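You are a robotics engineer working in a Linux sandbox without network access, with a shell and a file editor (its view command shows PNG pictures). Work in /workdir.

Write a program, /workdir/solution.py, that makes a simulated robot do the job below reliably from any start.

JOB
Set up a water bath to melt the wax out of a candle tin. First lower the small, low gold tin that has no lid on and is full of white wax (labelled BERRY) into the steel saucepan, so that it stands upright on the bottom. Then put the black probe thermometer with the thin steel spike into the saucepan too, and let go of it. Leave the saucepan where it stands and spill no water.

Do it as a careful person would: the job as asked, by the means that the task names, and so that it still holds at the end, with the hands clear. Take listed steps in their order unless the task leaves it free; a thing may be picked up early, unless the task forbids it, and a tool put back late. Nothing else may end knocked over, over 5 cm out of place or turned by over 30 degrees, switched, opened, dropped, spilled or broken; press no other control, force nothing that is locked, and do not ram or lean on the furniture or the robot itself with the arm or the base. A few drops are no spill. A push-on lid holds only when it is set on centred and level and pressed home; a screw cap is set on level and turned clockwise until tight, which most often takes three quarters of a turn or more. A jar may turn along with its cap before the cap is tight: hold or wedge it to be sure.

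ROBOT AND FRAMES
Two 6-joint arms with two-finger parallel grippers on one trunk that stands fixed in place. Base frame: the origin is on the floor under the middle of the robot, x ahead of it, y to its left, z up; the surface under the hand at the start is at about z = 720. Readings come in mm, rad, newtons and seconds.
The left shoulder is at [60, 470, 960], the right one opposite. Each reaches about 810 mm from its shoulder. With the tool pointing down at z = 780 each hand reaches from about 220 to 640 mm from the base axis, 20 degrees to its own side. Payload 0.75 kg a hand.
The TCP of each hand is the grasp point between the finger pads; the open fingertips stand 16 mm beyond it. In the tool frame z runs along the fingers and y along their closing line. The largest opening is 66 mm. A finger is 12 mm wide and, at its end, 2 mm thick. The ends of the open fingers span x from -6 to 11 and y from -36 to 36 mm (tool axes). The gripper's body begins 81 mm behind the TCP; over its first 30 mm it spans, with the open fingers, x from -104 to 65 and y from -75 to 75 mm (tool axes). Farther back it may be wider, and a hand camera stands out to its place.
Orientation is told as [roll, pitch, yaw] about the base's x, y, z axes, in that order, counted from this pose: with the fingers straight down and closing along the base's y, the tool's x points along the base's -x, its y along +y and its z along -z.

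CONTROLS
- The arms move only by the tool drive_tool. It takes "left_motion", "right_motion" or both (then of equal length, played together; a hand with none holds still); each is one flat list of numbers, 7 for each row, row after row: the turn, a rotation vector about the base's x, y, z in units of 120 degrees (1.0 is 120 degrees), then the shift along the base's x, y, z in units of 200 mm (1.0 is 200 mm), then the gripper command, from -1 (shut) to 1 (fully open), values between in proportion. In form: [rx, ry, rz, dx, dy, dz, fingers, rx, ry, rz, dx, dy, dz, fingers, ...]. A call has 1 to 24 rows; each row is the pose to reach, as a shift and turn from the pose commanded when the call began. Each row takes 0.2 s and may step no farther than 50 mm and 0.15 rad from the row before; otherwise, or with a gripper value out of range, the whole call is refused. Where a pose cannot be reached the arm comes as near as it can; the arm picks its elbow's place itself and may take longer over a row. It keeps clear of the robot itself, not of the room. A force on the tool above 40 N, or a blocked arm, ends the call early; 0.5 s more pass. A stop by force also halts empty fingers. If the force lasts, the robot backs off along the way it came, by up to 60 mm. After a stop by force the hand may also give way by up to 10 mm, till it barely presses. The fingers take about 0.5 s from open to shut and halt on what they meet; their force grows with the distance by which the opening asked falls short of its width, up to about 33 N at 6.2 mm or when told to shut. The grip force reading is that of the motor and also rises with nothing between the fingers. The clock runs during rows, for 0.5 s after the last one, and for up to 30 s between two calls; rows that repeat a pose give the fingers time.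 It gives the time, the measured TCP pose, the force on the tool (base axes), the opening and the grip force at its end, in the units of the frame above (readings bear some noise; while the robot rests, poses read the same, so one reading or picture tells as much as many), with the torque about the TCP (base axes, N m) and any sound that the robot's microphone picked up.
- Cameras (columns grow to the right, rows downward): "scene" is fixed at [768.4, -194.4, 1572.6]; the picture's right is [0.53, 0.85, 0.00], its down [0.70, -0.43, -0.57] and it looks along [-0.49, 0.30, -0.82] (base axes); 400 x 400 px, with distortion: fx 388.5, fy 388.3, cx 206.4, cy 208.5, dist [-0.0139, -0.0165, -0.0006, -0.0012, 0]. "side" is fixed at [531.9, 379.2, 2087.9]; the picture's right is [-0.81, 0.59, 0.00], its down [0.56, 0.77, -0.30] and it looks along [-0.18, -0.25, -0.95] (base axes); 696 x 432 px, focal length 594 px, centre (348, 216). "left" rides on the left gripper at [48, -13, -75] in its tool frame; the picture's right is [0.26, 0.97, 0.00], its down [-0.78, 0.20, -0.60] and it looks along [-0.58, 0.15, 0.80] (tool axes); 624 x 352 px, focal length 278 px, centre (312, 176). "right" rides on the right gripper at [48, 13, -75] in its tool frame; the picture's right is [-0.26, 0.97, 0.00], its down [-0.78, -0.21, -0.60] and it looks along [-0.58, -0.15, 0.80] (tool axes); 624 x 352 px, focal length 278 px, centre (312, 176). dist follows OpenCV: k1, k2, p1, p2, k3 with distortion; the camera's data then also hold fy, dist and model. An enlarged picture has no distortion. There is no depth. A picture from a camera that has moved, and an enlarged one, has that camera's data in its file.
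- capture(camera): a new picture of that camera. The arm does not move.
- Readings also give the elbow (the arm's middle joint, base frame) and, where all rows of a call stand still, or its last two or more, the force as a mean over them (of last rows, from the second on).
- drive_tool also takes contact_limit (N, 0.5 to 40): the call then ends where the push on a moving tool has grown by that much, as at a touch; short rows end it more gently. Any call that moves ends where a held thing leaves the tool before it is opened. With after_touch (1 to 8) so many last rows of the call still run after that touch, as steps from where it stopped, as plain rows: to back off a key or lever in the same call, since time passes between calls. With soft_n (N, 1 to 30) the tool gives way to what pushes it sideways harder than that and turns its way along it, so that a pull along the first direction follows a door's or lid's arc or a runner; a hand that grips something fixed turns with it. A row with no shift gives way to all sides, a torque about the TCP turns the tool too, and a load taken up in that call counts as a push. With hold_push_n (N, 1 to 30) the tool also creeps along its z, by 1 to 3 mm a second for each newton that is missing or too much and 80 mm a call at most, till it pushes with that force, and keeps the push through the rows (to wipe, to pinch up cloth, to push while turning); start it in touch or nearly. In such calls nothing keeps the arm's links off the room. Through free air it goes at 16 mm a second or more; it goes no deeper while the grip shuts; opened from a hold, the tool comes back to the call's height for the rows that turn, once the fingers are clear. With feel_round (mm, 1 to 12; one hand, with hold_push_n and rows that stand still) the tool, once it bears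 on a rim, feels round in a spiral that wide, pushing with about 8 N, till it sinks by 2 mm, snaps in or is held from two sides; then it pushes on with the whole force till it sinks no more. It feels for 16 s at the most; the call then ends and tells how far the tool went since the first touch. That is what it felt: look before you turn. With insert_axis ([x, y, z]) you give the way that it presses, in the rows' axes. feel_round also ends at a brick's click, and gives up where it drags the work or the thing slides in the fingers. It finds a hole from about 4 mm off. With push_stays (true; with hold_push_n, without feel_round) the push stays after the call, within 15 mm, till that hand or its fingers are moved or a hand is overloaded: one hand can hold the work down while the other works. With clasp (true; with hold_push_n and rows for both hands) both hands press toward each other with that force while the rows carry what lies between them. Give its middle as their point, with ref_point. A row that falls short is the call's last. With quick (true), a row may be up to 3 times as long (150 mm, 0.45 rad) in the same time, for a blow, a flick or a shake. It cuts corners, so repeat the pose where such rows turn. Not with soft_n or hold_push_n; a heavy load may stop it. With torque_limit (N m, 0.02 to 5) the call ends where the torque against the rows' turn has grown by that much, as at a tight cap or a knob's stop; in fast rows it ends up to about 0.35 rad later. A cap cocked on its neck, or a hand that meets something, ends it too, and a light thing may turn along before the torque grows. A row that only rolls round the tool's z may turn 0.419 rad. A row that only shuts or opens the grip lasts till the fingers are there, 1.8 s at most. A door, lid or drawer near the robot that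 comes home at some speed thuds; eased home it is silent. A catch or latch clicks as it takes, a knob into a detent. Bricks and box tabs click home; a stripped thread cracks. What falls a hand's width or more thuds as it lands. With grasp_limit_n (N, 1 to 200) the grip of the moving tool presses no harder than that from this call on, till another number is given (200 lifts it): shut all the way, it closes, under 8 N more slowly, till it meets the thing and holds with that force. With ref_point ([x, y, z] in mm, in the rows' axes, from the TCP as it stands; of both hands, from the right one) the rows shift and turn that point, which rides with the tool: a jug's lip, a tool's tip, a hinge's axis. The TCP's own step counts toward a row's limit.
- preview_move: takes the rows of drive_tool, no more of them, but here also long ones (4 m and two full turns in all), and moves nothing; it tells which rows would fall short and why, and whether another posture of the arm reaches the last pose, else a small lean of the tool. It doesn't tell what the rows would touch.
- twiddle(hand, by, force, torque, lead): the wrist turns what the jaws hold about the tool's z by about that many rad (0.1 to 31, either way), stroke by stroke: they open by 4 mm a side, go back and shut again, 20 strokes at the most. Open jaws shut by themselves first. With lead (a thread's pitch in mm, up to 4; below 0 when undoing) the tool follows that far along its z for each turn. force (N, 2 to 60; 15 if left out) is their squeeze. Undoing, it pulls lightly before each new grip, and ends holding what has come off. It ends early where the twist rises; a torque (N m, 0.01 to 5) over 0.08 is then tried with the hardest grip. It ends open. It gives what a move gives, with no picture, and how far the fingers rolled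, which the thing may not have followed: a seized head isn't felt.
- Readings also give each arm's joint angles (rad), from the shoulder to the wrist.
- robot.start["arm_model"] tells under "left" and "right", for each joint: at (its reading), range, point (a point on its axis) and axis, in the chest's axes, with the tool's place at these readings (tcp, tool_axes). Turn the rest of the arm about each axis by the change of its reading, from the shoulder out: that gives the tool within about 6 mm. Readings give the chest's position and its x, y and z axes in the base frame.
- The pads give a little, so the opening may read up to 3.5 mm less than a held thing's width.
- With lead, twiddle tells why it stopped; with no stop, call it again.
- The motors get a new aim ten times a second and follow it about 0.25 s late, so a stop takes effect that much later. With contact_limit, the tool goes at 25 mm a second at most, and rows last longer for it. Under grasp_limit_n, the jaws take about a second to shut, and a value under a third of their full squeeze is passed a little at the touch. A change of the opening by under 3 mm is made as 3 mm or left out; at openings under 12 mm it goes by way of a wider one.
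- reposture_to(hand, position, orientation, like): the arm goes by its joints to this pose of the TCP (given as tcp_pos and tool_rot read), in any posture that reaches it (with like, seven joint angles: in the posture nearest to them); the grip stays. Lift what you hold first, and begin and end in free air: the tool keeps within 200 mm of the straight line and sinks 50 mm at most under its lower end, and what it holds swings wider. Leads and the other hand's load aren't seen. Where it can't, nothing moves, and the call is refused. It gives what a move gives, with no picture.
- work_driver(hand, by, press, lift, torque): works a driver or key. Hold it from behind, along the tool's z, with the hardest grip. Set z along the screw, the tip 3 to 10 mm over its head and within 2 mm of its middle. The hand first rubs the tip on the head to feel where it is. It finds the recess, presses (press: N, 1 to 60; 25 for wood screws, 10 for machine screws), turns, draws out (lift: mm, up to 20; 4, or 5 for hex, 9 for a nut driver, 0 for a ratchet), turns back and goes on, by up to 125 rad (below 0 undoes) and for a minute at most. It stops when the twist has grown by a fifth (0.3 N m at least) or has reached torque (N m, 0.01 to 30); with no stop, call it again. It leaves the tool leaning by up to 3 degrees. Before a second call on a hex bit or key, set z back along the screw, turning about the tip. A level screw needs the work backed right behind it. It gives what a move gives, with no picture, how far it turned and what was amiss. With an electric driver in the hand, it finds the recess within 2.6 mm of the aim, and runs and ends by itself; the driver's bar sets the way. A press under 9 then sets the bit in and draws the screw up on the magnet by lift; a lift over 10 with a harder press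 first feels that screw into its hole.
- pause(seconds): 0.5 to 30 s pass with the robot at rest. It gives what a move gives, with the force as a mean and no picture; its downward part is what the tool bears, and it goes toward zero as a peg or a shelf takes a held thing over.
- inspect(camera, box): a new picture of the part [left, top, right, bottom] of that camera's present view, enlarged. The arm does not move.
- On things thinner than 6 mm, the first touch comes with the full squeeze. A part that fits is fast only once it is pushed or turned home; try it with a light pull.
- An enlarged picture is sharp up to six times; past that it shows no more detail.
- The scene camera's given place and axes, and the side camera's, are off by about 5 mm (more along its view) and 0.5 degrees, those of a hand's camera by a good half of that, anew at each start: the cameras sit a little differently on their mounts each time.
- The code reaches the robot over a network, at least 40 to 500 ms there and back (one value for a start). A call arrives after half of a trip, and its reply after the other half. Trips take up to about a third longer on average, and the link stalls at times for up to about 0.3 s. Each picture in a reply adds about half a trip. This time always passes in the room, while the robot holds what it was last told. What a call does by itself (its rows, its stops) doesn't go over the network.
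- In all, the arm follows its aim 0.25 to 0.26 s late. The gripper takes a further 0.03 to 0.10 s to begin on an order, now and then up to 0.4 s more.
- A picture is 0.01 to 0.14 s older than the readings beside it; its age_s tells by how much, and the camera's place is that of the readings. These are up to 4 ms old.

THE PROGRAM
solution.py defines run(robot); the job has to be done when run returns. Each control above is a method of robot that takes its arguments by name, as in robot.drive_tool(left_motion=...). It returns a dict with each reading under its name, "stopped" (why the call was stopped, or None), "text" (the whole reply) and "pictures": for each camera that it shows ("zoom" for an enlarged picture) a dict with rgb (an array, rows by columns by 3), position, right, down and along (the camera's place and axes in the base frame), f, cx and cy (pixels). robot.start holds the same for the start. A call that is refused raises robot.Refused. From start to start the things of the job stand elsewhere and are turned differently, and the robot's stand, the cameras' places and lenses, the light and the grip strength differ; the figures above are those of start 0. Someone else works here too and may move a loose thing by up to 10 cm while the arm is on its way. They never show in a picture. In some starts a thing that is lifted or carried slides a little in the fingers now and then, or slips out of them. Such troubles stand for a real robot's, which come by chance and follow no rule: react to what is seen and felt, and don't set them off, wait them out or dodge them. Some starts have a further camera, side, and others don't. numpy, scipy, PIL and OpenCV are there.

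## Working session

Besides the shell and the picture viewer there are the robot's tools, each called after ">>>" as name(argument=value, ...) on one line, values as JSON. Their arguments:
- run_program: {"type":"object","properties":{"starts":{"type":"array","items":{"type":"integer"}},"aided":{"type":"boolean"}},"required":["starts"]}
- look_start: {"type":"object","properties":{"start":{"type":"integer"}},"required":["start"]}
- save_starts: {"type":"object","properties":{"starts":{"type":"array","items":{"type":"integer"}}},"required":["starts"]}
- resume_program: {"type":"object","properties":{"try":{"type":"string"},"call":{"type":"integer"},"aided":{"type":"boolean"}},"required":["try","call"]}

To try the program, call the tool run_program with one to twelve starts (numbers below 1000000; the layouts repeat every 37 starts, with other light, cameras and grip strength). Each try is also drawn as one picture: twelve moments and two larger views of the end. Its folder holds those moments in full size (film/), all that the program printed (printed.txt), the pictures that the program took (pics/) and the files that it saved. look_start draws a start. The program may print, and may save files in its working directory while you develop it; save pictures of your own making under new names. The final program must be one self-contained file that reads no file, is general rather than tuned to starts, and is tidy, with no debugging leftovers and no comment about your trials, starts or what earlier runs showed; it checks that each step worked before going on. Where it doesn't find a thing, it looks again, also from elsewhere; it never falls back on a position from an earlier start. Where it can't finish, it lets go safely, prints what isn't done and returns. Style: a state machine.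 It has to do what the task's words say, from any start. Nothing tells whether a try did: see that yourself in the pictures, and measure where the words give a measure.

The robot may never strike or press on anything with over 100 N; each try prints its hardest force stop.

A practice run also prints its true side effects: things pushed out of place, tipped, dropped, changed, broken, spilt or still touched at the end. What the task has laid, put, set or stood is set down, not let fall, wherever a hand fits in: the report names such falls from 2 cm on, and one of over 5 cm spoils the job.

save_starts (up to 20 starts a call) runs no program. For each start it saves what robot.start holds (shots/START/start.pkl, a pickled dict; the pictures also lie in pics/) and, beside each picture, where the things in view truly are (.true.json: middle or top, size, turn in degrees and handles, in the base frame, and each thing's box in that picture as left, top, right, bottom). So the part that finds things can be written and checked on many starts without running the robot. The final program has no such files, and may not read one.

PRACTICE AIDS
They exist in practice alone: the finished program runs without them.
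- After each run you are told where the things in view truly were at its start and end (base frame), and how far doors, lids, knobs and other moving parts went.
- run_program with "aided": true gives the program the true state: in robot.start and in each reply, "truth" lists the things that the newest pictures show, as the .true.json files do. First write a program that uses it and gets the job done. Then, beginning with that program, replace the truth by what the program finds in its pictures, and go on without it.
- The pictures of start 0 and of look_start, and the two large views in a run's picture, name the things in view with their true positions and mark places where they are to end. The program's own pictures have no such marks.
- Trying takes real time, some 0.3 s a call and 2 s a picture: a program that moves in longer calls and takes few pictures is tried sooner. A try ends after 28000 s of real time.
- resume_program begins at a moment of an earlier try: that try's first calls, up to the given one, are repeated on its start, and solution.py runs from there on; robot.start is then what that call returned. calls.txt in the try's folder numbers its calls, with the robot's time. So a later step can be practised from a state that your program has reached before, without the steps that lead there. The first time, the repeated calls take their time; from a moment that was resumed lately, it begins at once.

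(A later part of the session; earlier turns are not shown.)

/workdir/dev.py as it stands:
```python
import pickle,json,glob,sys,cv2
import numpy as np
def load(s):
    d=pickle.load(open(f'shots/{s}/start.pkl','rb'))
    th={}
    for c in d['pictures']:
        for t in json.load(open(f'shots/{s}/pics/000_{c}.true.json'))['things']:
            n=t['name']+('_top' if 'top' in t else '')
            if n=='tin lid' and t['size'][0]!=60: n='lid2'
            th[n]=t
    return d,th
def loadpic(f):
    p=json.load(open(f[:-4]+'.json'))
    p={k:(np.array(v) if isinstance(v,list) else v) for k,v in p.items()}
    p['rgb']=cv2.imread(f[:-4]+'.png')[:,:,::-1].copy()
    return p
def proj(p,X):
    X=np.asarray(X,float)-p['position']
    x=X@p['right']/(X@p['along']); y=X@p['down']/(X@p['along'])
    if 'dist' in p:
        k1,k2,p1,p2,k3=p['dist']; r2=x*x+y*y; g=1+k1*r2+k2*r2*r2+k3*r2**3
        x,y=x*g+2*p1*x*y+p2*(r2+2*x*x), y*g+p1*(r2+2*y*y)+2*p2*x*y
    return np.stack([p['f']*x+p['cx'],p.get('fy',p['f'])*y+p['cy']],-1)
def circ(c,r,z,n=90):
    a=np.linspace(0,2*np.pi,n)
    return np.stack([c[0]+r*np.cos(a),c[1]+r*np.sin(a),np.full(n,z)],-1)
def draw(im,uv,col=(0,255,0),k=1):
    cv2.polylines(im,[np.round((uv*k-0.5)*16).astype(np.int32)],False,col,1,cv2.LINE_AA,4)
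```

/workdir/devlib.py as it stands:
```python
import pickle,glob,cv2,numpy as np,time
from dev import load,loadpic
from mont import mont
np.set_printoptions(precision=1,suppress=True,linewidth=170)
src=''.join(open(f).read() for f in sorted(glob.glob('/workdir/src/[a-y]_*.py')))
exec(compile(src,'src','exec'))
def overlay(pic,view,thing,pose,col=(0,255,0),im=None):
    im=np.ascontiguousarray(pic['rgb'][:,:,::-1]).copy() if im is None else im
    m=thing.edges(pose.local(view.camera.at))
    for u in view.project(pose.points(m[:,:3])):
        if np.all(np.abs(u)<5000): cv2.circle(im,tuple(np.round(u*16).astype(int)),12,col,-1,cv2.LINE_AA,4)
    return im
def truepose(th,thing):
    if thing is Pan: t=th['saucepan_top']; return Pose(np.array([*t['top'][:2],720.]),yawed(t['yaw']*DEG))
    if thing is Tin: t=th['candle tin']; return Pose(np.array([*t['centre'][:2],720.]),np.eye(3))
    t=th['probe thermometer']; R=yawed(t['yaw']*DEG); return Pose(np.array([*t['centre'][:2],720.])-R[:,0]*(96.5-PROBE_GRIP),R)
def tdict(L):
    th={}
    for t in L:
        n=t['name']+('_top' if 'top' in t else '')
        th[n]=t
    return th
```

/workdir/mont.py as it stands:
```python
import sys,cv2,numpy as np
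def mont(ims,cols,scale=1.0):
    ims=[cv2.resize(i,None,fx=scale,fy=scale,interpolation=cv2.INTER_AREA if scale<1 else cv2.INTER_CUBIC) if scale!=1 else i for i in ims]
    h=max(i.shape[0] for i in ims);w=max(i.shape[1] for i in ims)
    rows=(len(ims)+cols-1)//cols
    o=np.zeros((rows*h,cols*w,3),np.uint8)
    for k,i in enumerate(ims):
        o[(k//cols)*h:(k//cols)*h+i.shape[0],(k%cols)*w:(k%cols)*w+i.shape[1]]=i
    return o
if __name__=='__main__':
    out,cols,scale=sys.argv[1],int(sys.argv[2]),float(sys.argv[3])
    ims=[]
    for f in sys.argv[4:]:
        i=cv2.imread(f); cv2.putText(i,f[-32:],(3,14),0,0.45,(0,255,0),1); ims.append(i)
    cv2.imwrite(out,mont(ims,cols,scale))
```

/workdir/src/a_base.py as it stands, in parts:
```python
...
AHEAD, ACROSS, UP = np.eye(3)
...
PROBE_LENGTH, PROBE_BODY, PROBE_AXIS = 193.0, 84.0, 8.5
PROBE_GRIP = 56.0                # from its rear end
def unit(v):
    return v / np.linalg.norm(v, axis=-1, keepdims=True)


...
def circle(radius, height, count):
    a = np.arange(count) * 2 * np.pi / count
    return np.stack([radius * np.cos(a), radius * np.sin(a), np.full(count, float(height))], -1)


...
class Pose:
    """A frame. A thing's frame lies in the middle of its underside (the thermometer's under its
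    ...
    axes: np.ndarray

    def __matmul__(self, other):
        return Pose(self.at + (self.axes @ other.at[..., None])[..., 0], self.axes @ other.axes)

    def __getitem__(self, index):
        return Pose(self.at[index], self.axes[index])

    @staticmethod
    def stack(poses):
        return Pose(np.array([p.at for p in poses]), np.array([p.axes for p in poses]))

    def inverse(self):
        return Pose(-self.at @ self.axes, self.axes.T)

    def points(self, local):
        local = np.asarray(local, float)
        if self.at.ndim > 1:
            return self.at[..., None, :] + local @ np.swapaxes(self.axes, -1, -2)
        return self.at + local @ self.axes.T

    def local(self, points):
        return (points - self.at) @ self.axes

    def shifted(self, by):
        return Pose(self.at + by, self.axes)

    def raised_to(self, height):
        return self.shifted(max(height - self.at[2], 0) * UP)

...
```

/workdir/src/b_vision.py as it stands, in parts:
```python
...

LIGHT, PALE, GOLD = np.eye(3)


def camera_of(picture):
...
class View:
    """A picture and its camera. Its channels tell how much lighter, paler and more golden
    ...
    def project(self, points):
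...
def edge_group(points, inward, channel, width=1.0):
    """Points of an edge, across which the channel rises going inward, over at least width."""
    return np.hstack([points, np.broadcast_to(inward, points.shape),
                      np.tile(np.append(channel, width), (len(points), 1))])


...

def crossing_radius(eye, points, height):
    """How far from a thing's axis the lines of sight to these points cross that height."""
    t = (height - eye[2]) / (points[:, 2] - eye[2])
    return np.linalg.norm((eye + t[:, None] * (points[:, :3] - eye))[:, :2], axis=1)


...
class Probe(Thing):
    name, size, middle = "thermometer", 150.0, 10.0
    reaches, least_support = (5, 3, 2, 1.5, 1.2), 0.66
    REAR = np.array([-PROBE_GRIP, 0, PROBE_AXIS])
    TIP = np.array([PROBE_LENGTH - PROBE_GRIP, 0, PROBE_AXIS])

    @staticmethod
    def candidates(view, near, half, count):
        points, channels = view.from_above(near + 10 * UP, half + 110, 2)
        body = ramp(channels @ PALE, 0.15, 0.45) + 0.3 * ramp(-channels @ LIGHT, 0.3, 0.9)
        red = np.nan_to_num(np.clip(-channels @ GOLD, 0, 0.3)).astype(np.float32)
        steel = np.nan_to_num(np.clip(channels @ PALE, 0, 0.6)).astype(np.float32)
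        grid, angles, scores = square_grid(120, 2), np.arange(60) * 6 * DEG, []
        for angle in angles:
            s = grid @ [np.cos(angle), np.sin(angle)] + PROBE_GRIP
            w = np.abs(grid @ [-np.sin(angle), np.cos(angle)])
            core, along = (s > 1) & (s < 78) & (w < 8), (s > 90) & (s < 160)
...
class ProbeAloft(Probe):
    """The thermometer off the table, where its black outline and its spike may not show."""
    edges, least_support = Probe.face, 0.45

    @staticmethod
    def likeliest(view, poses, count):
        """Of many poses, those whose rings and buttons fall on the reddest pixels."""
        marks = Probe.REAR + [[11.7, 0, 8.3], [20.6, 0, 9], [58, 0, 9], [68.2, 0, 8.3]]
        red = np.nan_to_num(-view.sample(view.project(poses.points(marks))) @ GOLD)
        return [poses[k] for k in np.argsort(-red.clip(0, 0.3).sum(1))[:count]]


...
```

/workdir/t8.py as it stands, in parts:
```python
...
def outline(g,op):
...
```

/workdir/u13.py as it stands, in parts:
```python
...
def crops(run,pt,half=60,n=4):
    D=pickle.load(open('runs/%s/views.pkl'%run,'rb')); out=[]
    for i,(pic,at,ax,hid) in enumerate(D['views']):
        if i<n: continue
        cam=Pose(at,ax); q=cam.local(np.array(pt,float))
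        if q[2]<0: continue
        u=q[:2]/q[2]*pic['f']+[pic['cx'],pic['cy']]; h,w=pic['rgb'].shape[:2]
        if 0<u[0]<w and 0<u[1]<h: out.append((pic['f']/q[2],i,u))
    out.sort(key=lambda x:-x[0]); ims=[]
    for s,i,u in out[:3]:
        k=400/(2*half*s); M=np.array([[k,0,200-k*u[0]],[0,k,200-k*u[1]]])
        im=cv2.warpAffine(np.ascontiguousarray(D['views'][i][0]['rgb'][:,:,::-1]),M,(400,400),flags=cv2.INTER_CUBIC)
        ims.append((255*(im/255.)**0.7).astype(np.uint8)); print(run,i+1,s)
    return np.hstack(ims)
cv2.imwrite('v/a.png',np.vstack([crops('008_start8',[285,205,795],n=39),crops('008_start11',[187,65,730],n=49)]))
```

View /workdir/v/a.png

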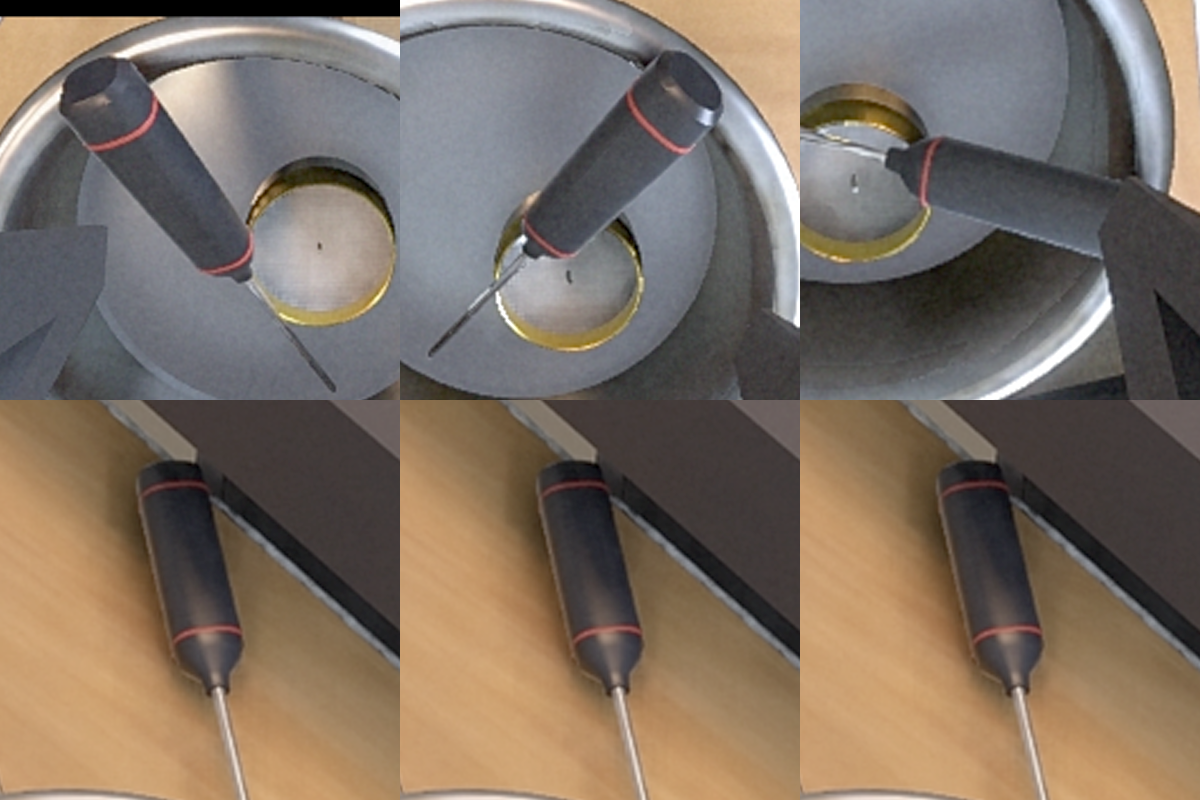

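```bash
cd /workdir && cat > edit.py <<'EOF'
def sub(path, old, new):
    s=open(path).read(); assert s.count(old)==1,(path,old,s.count(old)); open(path,'w').write(s.replace(old,new))
def between(path,a,b,new):
    s=open(path).read(); assert s.count(a)==1,(path,a,s.count(a)); i=s.index(a); j=s.index(b,i); open(path,'w').write(s[:i]+new+s[j:])
A,B,C,D,E,Z=['/workdir/src/'+n+'.py' for n in 'a_base b_vision c_arm d_plan e_job z_dev'.split()]
EOF
cp -r src src_v2; python3 - <<'EOF'
from edit import *
sub(B,'''def crossing_radius(''','''def outline(corners, eye, channel, width, count):
    """Evenly spaced points on the outline that a convex solid shows to an eye."""
    along = unit(corners.mean(0) - eye)
    right = unit(np.cross(along, AHEAD))
    flat = (corners - eye) @ np.array([right, np.cross(along, right)]).T / ((corners - eye) @ along)[:, None]
    hull = cv2.convexHull(flat.astype(np.float32), returnPoints=False).ravel()
    hull = corners[np.append(hull, hull[0])]
    sides = np.diff(hull, axis=0)
    run = np.cumsum(np.append(0, np.linalg.norm(np.cross(sides, along), axis=1)))
    at = (np.arange(count) + 0.5) * run[-1] / count
    k = np.searchsorted(run, at) - 1
    points = hull[k] + sides[k] * ((at - run[k]) / np.diff(run)[k])[:, None]
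    return edge_group(points, unit(np.cross(points - eye, sides[k])), channel, width)


def crossing_radius(''')
between(B,'''    @staticmethod
    def face(eye):''','''    @staticmethod
    def solids(spare):
        return [Probe.REAR''','''    @staticmethod
    def edges(eye):
        """The black body, its two red rings and the spike, which show whichever face is up."""
        eye = eye - Probe.REAR
        side, facing = unit(np.cross(AHEAD, eye)), np.arctan2(eye[2], eye[1]) + np.linspace(-0.7, 0.7, 7)
        arc = np.stack([0 * facing, 10.3 * np.cos(facing), 8.3 * np.sin(facing)], -1)
        groups = [outline(Probe.BODY, eye, 0.5 * (PALE - LIGHT), 1.5, 44)]
        for sign in (1, -1):
            spike = np.linspace(92, 188, 14)[:, None] * AHEAD + 1.7 * sign * side
            groups.append(edge_group(spike, -sign * side, SPK))
            groups += [edge_group(arc + (ring + 0.9 * sign) * AHEAD, -sign * AHEAD, -GOLD, 0.7) for ring in Probe.RINGS]
        return np.vstack(groups) + np.pad(Probe.REAR, (0, 7))

''')
sub(B,'''    TIP = np.array([PROBE_LENGTH - PROBE_GRIP, 0, PROBE_AXIS])
''','''    TIP = np.array([PROBE_LENGTH - PROBE_GRIP, 0, PROBE_AXIS])
    RINGS = (11.7, 68.2)
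    BODY = np.vstack([np.roll(circle(share, along, 24), 1, 1) * [1, 10.5, PROBE_AXIS]
                      for along, share in ((0, 0.72), (3.5, 0.97), (8, 1), (70, 1), (74, 0.85), (80, 0.35))])
''')
sub(B,"edges, least_support = Probe.face, 0.45","least_support = 0.45")
sub(B,"LIGHT, PALE, GOLD = np.eye(3)\n","LIGHT, PALE, GOLD = np.eye(3)\nSPK = 0.7 * PALE + 0.3 * LIGHT\n")
EOF
cat > u14.py <<'EOF'
from devlib import *
ims=[]
for run,n in (('008_start11',47),('007_start5',45),('008_start16',29),('008_start10',None),('007_start2',48),('008_start14',None)):
    D=pickle.load(open('runs/%s/views.pkl'%run,'rb'))
    cs=[c for c in D['calls'] if c[1].startswith('Probe') and (n is None or c[0]==n)]
    c=cs[-1] if n else cs[1]
    pic,at,ax,hid=D['views'][c[0]-1]; v=View(pic,Pose(at,ax),hid); p=Pose(*c[4])
    im=np.ascontiguousarray(pic['rgb'][:,:,::-1]); u=v.project(p.points([-10,0,8])); s=v.focal[0]/v.camera.local(p.at)[2]; k=400/(130*s)
    M=np.array([[k,0,200-k*u[0]],[0,k,200-k*u[1]]]); im=cv2.warpAffine(im,M,(400,400),flags=cv2.INTER_CUBIC); im=(255*(im/255.)**0.7).astype(np.uint8)
    m=Probe.edges(p.local(v.camera.at))
    for a,b in zip(v.project(p.points(m[:,:3])),v.project(p.points(m[:,:3]+0.8*m[:,3:6]))):
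        a=M@[*a,1]; b=M@[*b,1]
        cv2.line(im,tuple(np.round(a*16).astype(int)),tuple(np.round(b*16).astype(int)),(0,255,255),1,cv2.LINE_AA,4); cv2.circle(im,tuple(np.round(a*16).astype(int)),20,(0,255,0),-1,cv2.LINE_AA,4)
    ims.append(im)
cv2.imwrite('v/a.png',np.vstack([np.hstack(ims[:3]),np.hstack(ims[3:])]))
EOF
python3 u14.py
```

```text
(no output)
```

View /workdir/v/a.png

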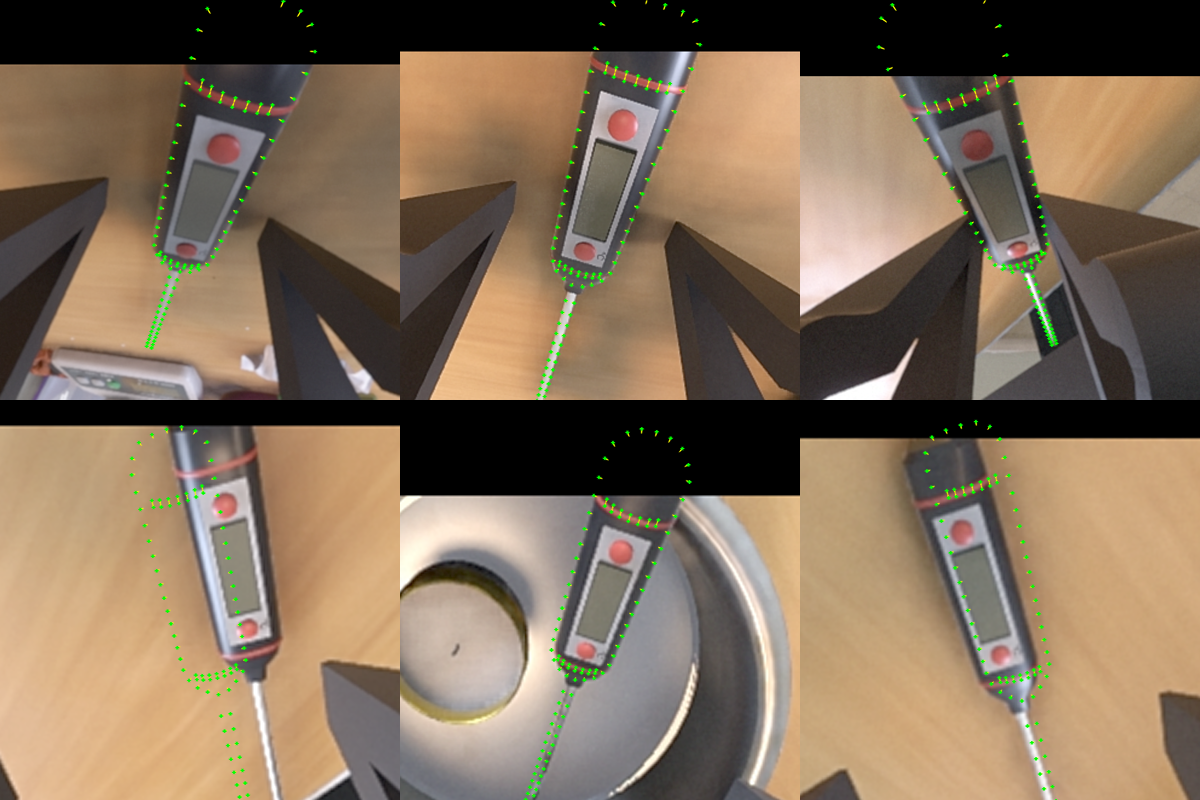

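```bash
cd /workdir && ls && wc -l src/*.py && cat src/a_base.py
```

```text
__pycache__
dev.py
devlib.py
e1.py
e2.py
edit.py
ev.sh
lg.sh
lib0.py
mk.sh
mont.py
p0.py
pics
res.py
runs
shots
slides.py
solution.py
src
src_v1
src_v2
start0
t1.py
t2.py
t3.py
t4.py
t5.py
t6.py
t7.py
t8.py
t9.py
tools_list.py
u1.py
u10.py
u11.py
u12.py
u13.py
u14.py
u2.py
u3.py
u4.py
u5.py
u6.py
u7.py
u8.py
u9.py
v
  107 src/a_base.py
  374 src/b_vision.py
  209 src/c_arm.py
  219 src/d_plan.py
  377 src/e_job.py
   51 src/z_dev.py
 1337 total
"""Water bath: stand the open candle tin in the saucepan, then lay the thermometer in beside it.

The fixed cameras find the things roughly; each hand then steers by its own camera.
A thing that no single arm can take to the pan is passed on by way of a free place on the table.
Lengths are in mm, angles in rad.
"""
from dataclasses import dataclass
from itertools import product

import cv2
import numpy as np
from scipy.spatial.transform import Rotation

TABLE = 720.0
AHEAD, ACROSS, UP = np.eye(3)
TOOL_DOWN = np.diag([-1.0, 1.0, -1.0])
DEG = np.pi / 180

FULL_OPENING = 66.0
FINGERTIP = 16.8                 # beyond the TCP
PAD = 3.0                        # the pads' middle, along the tool's x

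PAN_OUTER, PAN_INNER, PAN_RIM, PAN_FLOOR = 96.3, 83.0, 87.0, 6.0
HANDLE_END = 241.0
TIN_RADIUS, TIN_HEIGHT = 29.0, 35.0
PROBE_LENGTH, PROBE_BODY, PROBE_AXIS = 193.0, 84.0, 8.5
PROBE_GRIP = 56.0                # from its rear end


def unit(v):
    return v / np.linalg.norm(v, axis=-1, keepdims=True)


def turn(vector):
    return Rotation.from_rotvec(vector).as_matrix()


def turn_of(axes):
    return Rotation.from_matrix(axes).as_rotvec()


def yawed(angle):
    return turn(np.multiply.outer(np.ravel(angle), UP)).reshape(np.shape(angle) + (3, 3))


def bearing(v):
    return np.arctan2(v[..., 1], v[..., 0])


def wrap(angle):
    return (angle + np.pi) % (2 * np.pi) - np.pi


def circle(radius, height, count):
    a = np.arange(count) * 2 * np.pi / count
    return np.stack([radius * np.cos(a), radius * np.sin(a), np.full(count, float(height))], -1)


def drum(radius, height):
    return np.vstack([circle(radius, 0, 24), circle(radius, height, 24)])


def segment_distance(points, a, b):
    t = np.clip((points - a) @ (b - a) / ((b - a) @ (b - a)), 0, 1)
    return np.linalg.norm(points - a - t[..., None] * (b - a), axis=-1)


@dataclass
class Pose:
    """A frame. A thing's frame lies in the middle of its underside (the thermometer's under its
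    grip), with x along the spike or the pan's handle. Arrays of frames can be chained and indexed."""
    at: np.ndarray
    axes: np.ndarray

    def __matmul__(self, other):
        return Pose(self.at + (self.axes @ other.at[..., None])[..., 0], self.axes @ other.axes)

    def __getitem__(self, index):
        return Pose(self.at[index], self.axes[index])

    @staticmethod
    def stack(poses):
        return Pose(np.array([p.at for p in poses]), np.array([p.axes for p in poses]))

    def inverse(self):
        return Pose(-self.at @ self.axes, self.axes.T)

    def points(self, local):
        local = np.asarray(local, float)
        if self.at.ndim > 1:
            return self.at[..., None, :] + local @ np.swapaxes(self.axes, -1, -2)
        return self.at + local @ self.axes.T

    def local(self, points):
        return (points - self.at) @ self.axes

    def shifted(self, by):
        return Pose(self.at + by, self.axes)

    def raised_to(self, height):
        return self.shifted(max(height - self.at[2], 0) * UP)

    @property
    def yaw(self):
        return float(bearing(self.axes[:, 0]))
```

```bash
cd /workdir && cat src/b_vision.py
```

```text
# ---------------------------------------------------------------- pictures

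LIGHT, PALE, GOLD = np.eye(3)
SPK = 0.7 * PALE + 0.3 * LIGHT


def camera_of(picture):
    return Pose(np.array(picture["position"], float),
                np.array([picture["right"], picture["down"], picture["along"]], float).T)


class View:
    """A picture and its camera. Its channels tell how much lighter, paler and more golden
    (below zero: redder) than the wooden top each pixel is; hidden pixels are NaN."""

    def __init__(self, picture, camera=None, hidden=()):
        self.camera = camera or camera_of(picture)
        self.focal = np.array([picture["f"], picture.get("fy", picture["f"])], float)
        self.centre = np.array([picture["cx"], picture["cy"]], float) - 0.5
        self.dist = picture.get("dist")
        log = np.log(cv2.GaussianBlur(np.asarray(picture["rgb"], np.float32), (0, 0), 0.7) + 20)
        pale = log[..., 2] - log[..., 0]
        self.channels = np.dstack([log.mean(2), pale, log[..., 1] - log[..., 0] - 0.47 * pale])
        warm = pale < -0.3
        self.channels -= (np.median(self.channels[warm], axis=0) if warm.mean() > 0.1
                          else np.median(self.channels, axis=(0, 1)) + 0.5 * LIGHT - 0.7 * PALE)
        for solid in hidden:
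            self.hide(solid)

    def project(self, points):
        q = self.camera.local(points)
        xy = q[..., :2] / np.maximum(q[..., 2:], 1.0)
        if self.dist is not None:
            k1, k2, p1, p2, k3 = self.dist
            x, y = xy[..., 0], xy[..., 1]
            r2 = np.minimum(x * x + y * y, 1.0)
            gain = 1 + r2 * (k1 + r2 * (k2 + r2 * k3))
            xy = np.stack([x * gain + 2 * p1 * x * y + p2 * (r2 + 2 * x * x),
                           y * gain + p1 * (r2 + 2 * y * y) + 2 * p2 * x * y], -1)
        return xy * self.focal + self.centre

    def hide(self, solid):
        hull = cv2.convexHull(np.round(np.clip(self.project(solid), -9999, 9999)).astype(np.int32))
        mask = cv2.fillConvexPoly(np.zeros(self.channels.shape[:2], np.uint8), hull, 1)
        self.channels[mask > 0] = np.nan

    def sample(self, pixels):
        pixels = np.clip(pixels, -9, 9999).astype(np.float32)
        return cv2.remap(self.channels, pixels[..., 0], pixels[..., 1], cv2.INTER_LINEAR,
                         borderValue=(np.nan,) * 4)

    def from_above(self, middle, half, step):
        """The picture laid on the level plane through middle: the points and their channels."""
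        points = np.pad(square_grid(half, step), ((0, 0), (0, 0), (0, 1))) + middle
        return points, self.sample(self.project(points))


def square_grid(half, step):
    ticks = np.arange(-int(half / step), int(half / step) + 1) * float(step)
    return np.stack(np.meshgrid(ticks, ticks, indexing="ij"), -1)


def ramp(values, low, high):
    """-1 at low, +1 at high, and 0 where nothing is seen."""
    return np.nan_to_num(np.clip(2 * (values - low) / (high - low) - 1, -1, 1)).astype(np.float32)


def foreign(channels):
    """+1 where a pixel is not bare wood, -1 where it is."""
    return np.maximum(ramp(channels @ PALE, 0.12, 0.4), ramp(-channels @ LIGHT, 0.35, 0.8))


def contrast(image, inside, outside=None):
    """For each place, the image's mean over one pattern less that over another."""
    kernel = inside / inside.sum() - (0 if outside is None else outside / outside.sum())
    return cv2.filter2D(image, -1, kernel.astype(np.float32), borderType=cv2.BORDER_CONSTANT)


def peaks(score, count, apart):
    score = score.copy()
    for _ in range(count):
        i, j = np.unravel_index(np.argmax(score), score.shape)
        yield i, j
        score[max(i - apart, 0):i + apart, max(j - apart, 0):j + apart] = -9


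def edge_group(points, inward, channel, width=1.0):
    """Points of an edge, across which the channel rises going inward, over at least width."""
    return np.hstack([points, np.broadcast_to(inward, points.shape),
                      np.tile(np.append(channel, width), (len(points), 1))])


def round_edge(radius, height, channel, width=1.0, count=60):
    return edge_group(circle(radius, height, count), -circle(1.0, 0, count), channel, width)


def outline(corners, eye, channel, width, count):
    """Evenly spaced points on the outline that a convex solid shows to an eye."""
    along = unit(corners.mean(0) - eye)
    right = unit(np.cross(along, AHEAD))
    flat = (corners - eye) @ np.array([right, np.cross(along, right)]).T / ((corners - eye) @ along)[:, None]
    hull = cv2.convexHull(flat.astype(np.float32), returnPoints=False).ravel()
    hull = corners[np.append(hull, hull[0])]
    sides = np.diff(hull, axis=0)
    run = np.cumsum(np.append(0, np.linalg.norm(np.cross(sides, along), axis=1)))
    at = (np.arange(count) + 0.5) * run[-1] / count
    k = np.searchsorted(run, at) - 1
    points = hull[k] + sides[k] * ((at - run[k]) / np.diff(run)[k])[:, None]
    return edge_group(points, unit(np.cross(points - eye, sides[k])), channel, width)


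def crossing_radius(eye, points, height):
    """How far from a thing's axis the lines of sight to these points cross that height."""
    t = (height - eye[2]) / (points[:, 2] - eye[2])
    return np.linalg.norm((eye + t[:, None] * (points[:, :3] - eye))[:, :2], axis=1)


def find_steps(view, pixels, normals, channel, reach, width):
    """The strongest rise of each edge's channel along its normal: offset in pixels and height."""
    span = int(np.ceil(2 * max(reach, 2.0)))
    half = np.clip(np.round(2 * width), 3, 16).astype(int)[:, None]
    pad = span + half.max()
    offsets = np.arange(-pad, pad + 1) * 0.5
    profile = view.sample(pixels[:, None] + offsets[None, :, None] * normals[:, None])
    profile[..., 1] = np.minimum(profile[..., 1], 0.6)
    profile = np.einsum("ntc,nc->nt", profile, channel)
    sums, gaps = np.cumsum(np.nan_to_num(profile), 1), np.cumsum(np.isnan(profile), 1)
    rows, at = np.arange(len(pixels))[:, None], np.arange(pad - span, pad + span + 1)[None]
    before = np.maximum(at - half - 1, 0)
    rise = (sums[rows, at + half] - sums[rows, at] - sums[rows, at - 1] + sums[rows, before]) / half
    rise[gaps[rows, at + half] > gaps[rows, before]] = np.nan
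    seen = np.isfinite(rise[:, span - 2:span + 3]).all(1)
    rise = np.nan_to_num(rise)
    best = np.clip(np.argmax(rise * (1 - 0.4 * np.linspace(-1, 1, 2 * span + 1) ** 2), 1), 1, 2 * span - 1)
    a, b, c = (rise[rows[:, 0], best + k] for k in (-1, 0, 1))
    return 0.5 * (best - span + np.clip(0.5 * (a - c) / np.minimum(a - 2 * b + c, -1e-6), -1, 1)), b, seen


@dataclass
class Fit:
    pose: Pose
    support: float               # the share of the edges in view that were found
    seen: float                  # the share of the edges that were in view

    def merit(self):
        return self.support + 0.3 * self.seen


def fit_edges(view, edges, start, spread, reaches):
    """Move a model from start till its edges lie on the picture's. spread is how far it may
    be off along and about its own axes, reaches how far each round searches."""
    def posed(x):
        return start @ Pose(x[:3] * spread[:3], turn(x[3:] * spread[3:]))

    def misses(x):
        return np.sum((view.project(posed(x).points(points)) - pixels) * normals, 1) - offsets

    spread, x = np.asarray(spread, float), np.zeros(6)
    for reach in reaches:
        pose = posed(x)
        model = edges(pose.local(view.camera.at))
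        points = model[:, :3]
        pixels = view.project(pose.points(points))
        normals = unit(view.project(pose.points(points + 0.1 * model[:, 3:6])) - pixels)
        scale = view.focal[0] / np.median(view.camera.local(pose.points(points))[:, 2].clip(20))
        offsets, rise, seen = find_steps(view, pixels, normals, model[:, 6:9], reach * scale, model[:, 9] * scale)
        strength = np.clip((rise - 0.03) / 0.05, 0, 1) * seen
        noise = max(0.7, 0.15 * scale, reach * scale / 4)
        for _ in range(4):
            miss = misses(x)
            slope = np.stack([(misses(x + d) - miss) / 1e-3 for d in np.eye(6) * 1e-3], 1)
            weight = strength / (noise ** 2 + miss ** 2)
            x = x - np.linalg.solve(slope.T @ (slope * weight[:, None]) + np.eye(6), slope.T @ (weight * miss) + x)
    found = strength * (np.abs(misses(x)) < max(1.2, 0.5 * scale * reaches[-1]))
    return Fit(posed(x), found.sum() / max(seen.sum(), 1), seen.mean())


class Thing:
    """How a thing looks: rough places for it in a view, and the edges of its model as an eye sees them."""

    @staticmethod
    def variants(pose):
        return [pose]

    @staticmethod
    def spread(height, tilt):
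        """For fit_edges, of a thing that stands level, given the doubt in the camera's height and tilt."""
        return [15, 15, height, tilt, tilt, 0]

    @classmethod
    def levelled(cls, pose):
        return Pose(pose.points(cls.middle * UP) - cls.middle * UP, yawed(pose.yaw))


class Pan(Thing):
    name, size, middle = "saucepan", 135.0, 85.0
    reaches, least_support = (14, 10, 6, 4, 3), 0.4

    @staticmethod
    def candidates(view, near, half, count):
        points, channels = view.from_above(near + (PAN_RIM - 2) * UP, half + 110, 3)
        steel, r = ramp(channels @ PALE, 0.15, 0.45), np.linalg.norm(square_grid(112, 3), axis=-1)
        around = (r > 99) & (r < 112)
        score = contrast(steel, r < 90, around) + contrast(steel, (r > 80) & (r < 94), around)
        return [Pose(points[k] - (PAN_RIM - 2) * UP, np.eye(3)) for k in peaks(score, count, 20)]

    @staticmethod
    def edges(eye):
        water = round_edge(82.0, 15.0, 0.5 * LIGHT, 2.0)
        return np.vstack([round_edge(PAN_OUTER, PAN_RIM - 2, PALE, 3.0, 120),
                          water[crossing_radius(eye, water, PAN_RIM) < 80]])

    @staticmethod
    def solids(spare):
        handle = product((PAN_OUTER - 10, HANDLE_END + spare), (-17 - spare, 17 + spare), (65, PAN_RIM + 5))
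        return [drum(PAN_OUTER + spare, PAN_RIM), list(handle)]

    @staticmethod
    def with_handle(view, pose):
        """The pose turned to the handle: a narrow strip off the rim that is unlike the wood beside it."""
        angles = np.arange(180) * 2 * DEG
        strip = np.array([[[r, y, 75.0 + 0.06 * (r - 100)] for r in range(106, 235, 4)]
                          for y in (-34, -27, -7, 0, 7, 27, 34)], float)
        points = pose.at + np.einsum("aij,yrj->ayri", yawed(angles), strip)
        channels = view.sample(view.project(points.reshape(180, -1, 3))).reshape(points.shape)
        unlike = np.nan_to_num(np.minimum(np.abs(channels @ LIGHT) + np.abs(channels @ PALE), 0.7), nan=0.3)
        rough = np.nan_to_num(np.minimum(np.abs(np.diff(channels[:, 2:5] @ LIGHT, axis=2)), 0.3))
        score = unlike[:, 2:5].mean((1, 2)) - 0.7 * unlike[:, [0, 1, 5, 6]].mean((1, 2)) + 3 * rough.mean((1, 2))
        return Pose(pose.at, yawed(angles[np.argmax(score)]))


class Tin(Thing):
    name, size, middle = "candle tin", 70.0, 30.0
    reaches, least_support = (5, 3, 2, 1.5, 1.2), 0.6

    @staticmethod
    def candidates(view, near, half, count):
        points, channels = view.from_above(near + 30 * UP, half + 36, 1.5)
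        wax = np.minimum(ramp(channels @ PALE, 0.1, 0.4), ramp(channels @ LIGHT, -0.9, -0.5))
        metal = np.maximum(ramp(channels @ GOLD, 0.0, 0.1), ramp(-channels @ PALE, -0.2, 0.2))
        r = np.linalg.norm(square_grid(36, 1.5), axis=-1)
        score = contrast(wax, r < 20) + contrast(metal, (r > 26) & (r < 31))
        return [Pose(points[k] - 30 * UP, np.eye(3)) for k in peaks(score, count, 20)]

    @staticmethod
    def edges(eye):
        rim, lip, wax = (round_edge(28.65, TIN_HEIGHT, 1.5 * GOLD, 0.7), round_edge(27.65, TIN_HEIGHT, PALE),
                         round_edge(28.7, 21.8, PALE))
        return np.vstack([rim[crossing_radius(eye, rim, 22.0) > 29.8],
                          lip[crossing_radius(eye, lip, 22.0) < 27.4],
                          wax[crossing_radius(eye, wax, TIN_HEIGHT) < 27.2]])

    @staticmethod
    def solids(spare):
        return [drum(TIN_RADIUS + spare, TIN_HEIGHT)]


class Probe(Thing):
    name, size, middle = "thermometer", 150.0, 10.0
    reaches, least_support = (5, 3, 2, 1.5, 1.2), 0.66
    REAR = np.array([-PROBE_GRIP, 0, PROBE_AXIS])
    TIP = np.array([PROBE_LENGTH - PROBE_GRIP, 0, PROBE_AXIS])
    RINGS = (11.7, 68.2)
    BODY = np.vstack([np.roll(circle(share, along, 24), 1, 1) * [1, 10.5, PROBE_AXIS]
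                      for along, share in ((0, 0.72), (3.5, 0.97), (8, 1), (70, 1), (74, 0.85), (80, 0.35))])

    @staticmethod
    def candidates(view, near, half, count):
        points, channels = view.from_above(near + 10 * UP, half + 110, 2)
        body = ramp(channels @ PALE, 0.15, 0.45) + 0.3 * ramp(-channels @ LIGHT, 0.3, 0.9)
        red = np.nan_to_num(np.clip(-channels @ GOLD, 0, 0.3)).astype(np.float32)
        steel = np.nan_to_num(np.clip(channels @ PALE, 0, 0.6)).astype(np.float32)
        grid, angles, scores = square_grid(120, 2), np.arange(60) * 6 * DEG, []
        for angle in angles:
            s = grid @ [np.cos(angle), np.sin(angle)] + PROBE_GRIP
            w = np.abs(grid @ [-np.sin(angle), np.cos(angle)])
            core, along = (s > 1) & (s < 78) & (w < 8), (s > 90) & (s < 160)
            around = (s > -16) & (s < 96) & (w < 19) & ((w > 13) | (s < -3) | ((s > 81) & (w > 6)))
            scores.append(contrast(body, core, around) + 5 * contrast(red, core)
                          + 4 * contrast(steel, along & (w < 3.5), along & (w > 5) & (w < 11)))
        best = np.argmax(scores, 0)
        return [Pose(points[k] - 10 * UP, yawed(angles[best[k]])) for k in peaks(np.max(scores, 0), count, 25)]

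    @staticmethod
    def variants(pose):
        """Its body is much alike from either end, and a small error in height slides it along."""
        turned = Pose(pose.points([80 - 2 * PROBE_GRIP, 0, 0]), pose.axes @ yawed(np.pi))
        return [p.shifted(s * p.axes[:, 0]) for p in (pose, turned) for s in (0, -5, 5, -10, 10)]

    @staticmethod
    def spread(height, tilt):
        return [15, 15, height, 0.06, tilt, 0.1]

    @staticmethod
    def edges(eye):
        """The black body, its two red rings and the spike, which show whichever face is up."""
        eye = eye - Probe.REAR
        side, facing = unit(np.cross(AHEAD, eye)), np.arctan2(eye[2], eye[1]) + np.linspace(-0.7, 0.7, 7)
        arc = np.stack([0 * facing, 10.3 * np.cos(facing), 8.3 * np.sin(facing)], -1)
        groups = [outline(Probe.BODY, eye, 0.5 * (PALE - LIGHT), 1.5, 44)]
        for sign in (1, -1):
            spike = np.linspace(92, 188, 14)[:, None] * AHEAD + 1.7 * sign * side
            groups.append(edge_group(spike, -sign * side, SPK))
            groups += [edge_group(arc + (ring + 0.9 * sign) * AHEAD, -sign * AHEAD, -GOLD, 0.7) for ring in Probe.RINGS]
        return np.vstack(groups) + np.pad(Probe.REAR, (0, 7))

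    @staticmethod
    def solids(spare):
        return [Probe.REAR + list(product((-spare, end + spare), (-y - spare, y + spare), (-z, z)))
                for end, y, z in ((PROBE_BODY, 10.5, PROBE_AXIS), (PROBE_LENGTH, 2, 2))]


class ProbeAloft(Probe):
    """The thermometer off the table, where its black outline and its spike may not show."""
    least_support = 0.45

    @staticmethod
    def likeliest(view, poses, count):
        """Of many poses, those whose rings and buttons fall on the reddest pixels."""
        marks = Probe.REAR + [[11.7, 0, 8.3], [20.6, 0, 9], [58, 0, 9], [68.2, 0, 8.3]]
        red = np.nan_to_num(-view.sample(view.project(poses.points(marks))) @ GOLD)
        return [poses[k] for k in np.argsort(-red.clip(0, 0.3).sum(1))[:count]]


def best_fit(view, thing, starts, spread):
    """The best of the fits from these starting poses, or None if none is borne out by the picture."""
    fits = [fit_edges(view, thing.edges, start, spread, thing.reaches) for start in starts]
    fits = [f for f in fits if f.seen > 0.25 and f.support > thing.least_support]
    return max(fits, key=Fit.merit, default=None)


def locate(view, thing, near, half, spread, count=2):
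    """The fit of a thing that stands within about half of near, or None."""
    for rough in thing.candidates(view, near, half, count):
        fit = best_fit(view, thing, thing.variants(rough), spread)
        if fit:
            return fit
    return None


def finger_solids(opening):
    """Corners of the two fingers in the tool frame, with a little to spare."""
    corners = np.array([[10, -0.3, 17.6], [-2.6, -0.3, 17.6], [8.5, 5, 17], [22.2, 32, -50],
                        [-27, 6.2, -50], [-27, 32, -50], [22.2, 6.2, -50], [-2.6, 5, 17]])
    return [(corners + [0, opening / 2, 0]) * [1, sign, 1] for sign in (1, -1)]


def finger_edges(opening):
    groups = []
    for sign in (1, -1):
        for a, b, inward, count in (((7.71, 4.37, 16), (13.51, 16.04, -12), (-1, 0, 0), 14),
                                    ((9.3, 0.31, 16.71), (-1.85, 0.31, 16.91), (0, 0, -1), 6),
                                    ((-1.85, 0.31, 16.91), (-20.62, 5.49, -35), (1, 0, 0), 14)):
            line = np.linspace(a, b, 100)[np.linspace(12, 88, count).astype(int)] + [0, opening / 2, 0]
            groups.append(np.hstack([line, np.tile(unit(np.subtract(b, a)), (count, 1)), np.tile(inward, (count, 1))])
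                          * np.tile([1, sign, 1], 3))
    return np.vstack(groups)


def true_mount(picture, nominal, opening):
    """Where a hand's camera sits in the tool frame, from the outline of the fingers in its picture."""
    view, model = View(picture, nominal), finger_edges(opening)

    def edges(eye):
        normal = unit(np.cross(model[:, 3:6], model[:, :3] - eye))
        normal *= np.sign(np.sum(normal * model[:, 6:], 1))[:, None]
        return edge_group(model[:, :3], normal, 0.3 * (PALE - LIGHT), 0.4)

    about_camera = Pose(nominal.at, np.eye(3))
    fit = fit_edges(view, lambda eye: edges(eye + nominal.at) - np.pad(nominal.at, (0, 7)), about_camera,
                    [2.5, 2.5, 2.5] + [0.2 * DEG] * 3, (7, 5, 3, 2, 1, 0.7))
    return about_camera @ fit.pose.inverse() @ nominal if fit.support > 0.5 else None
```

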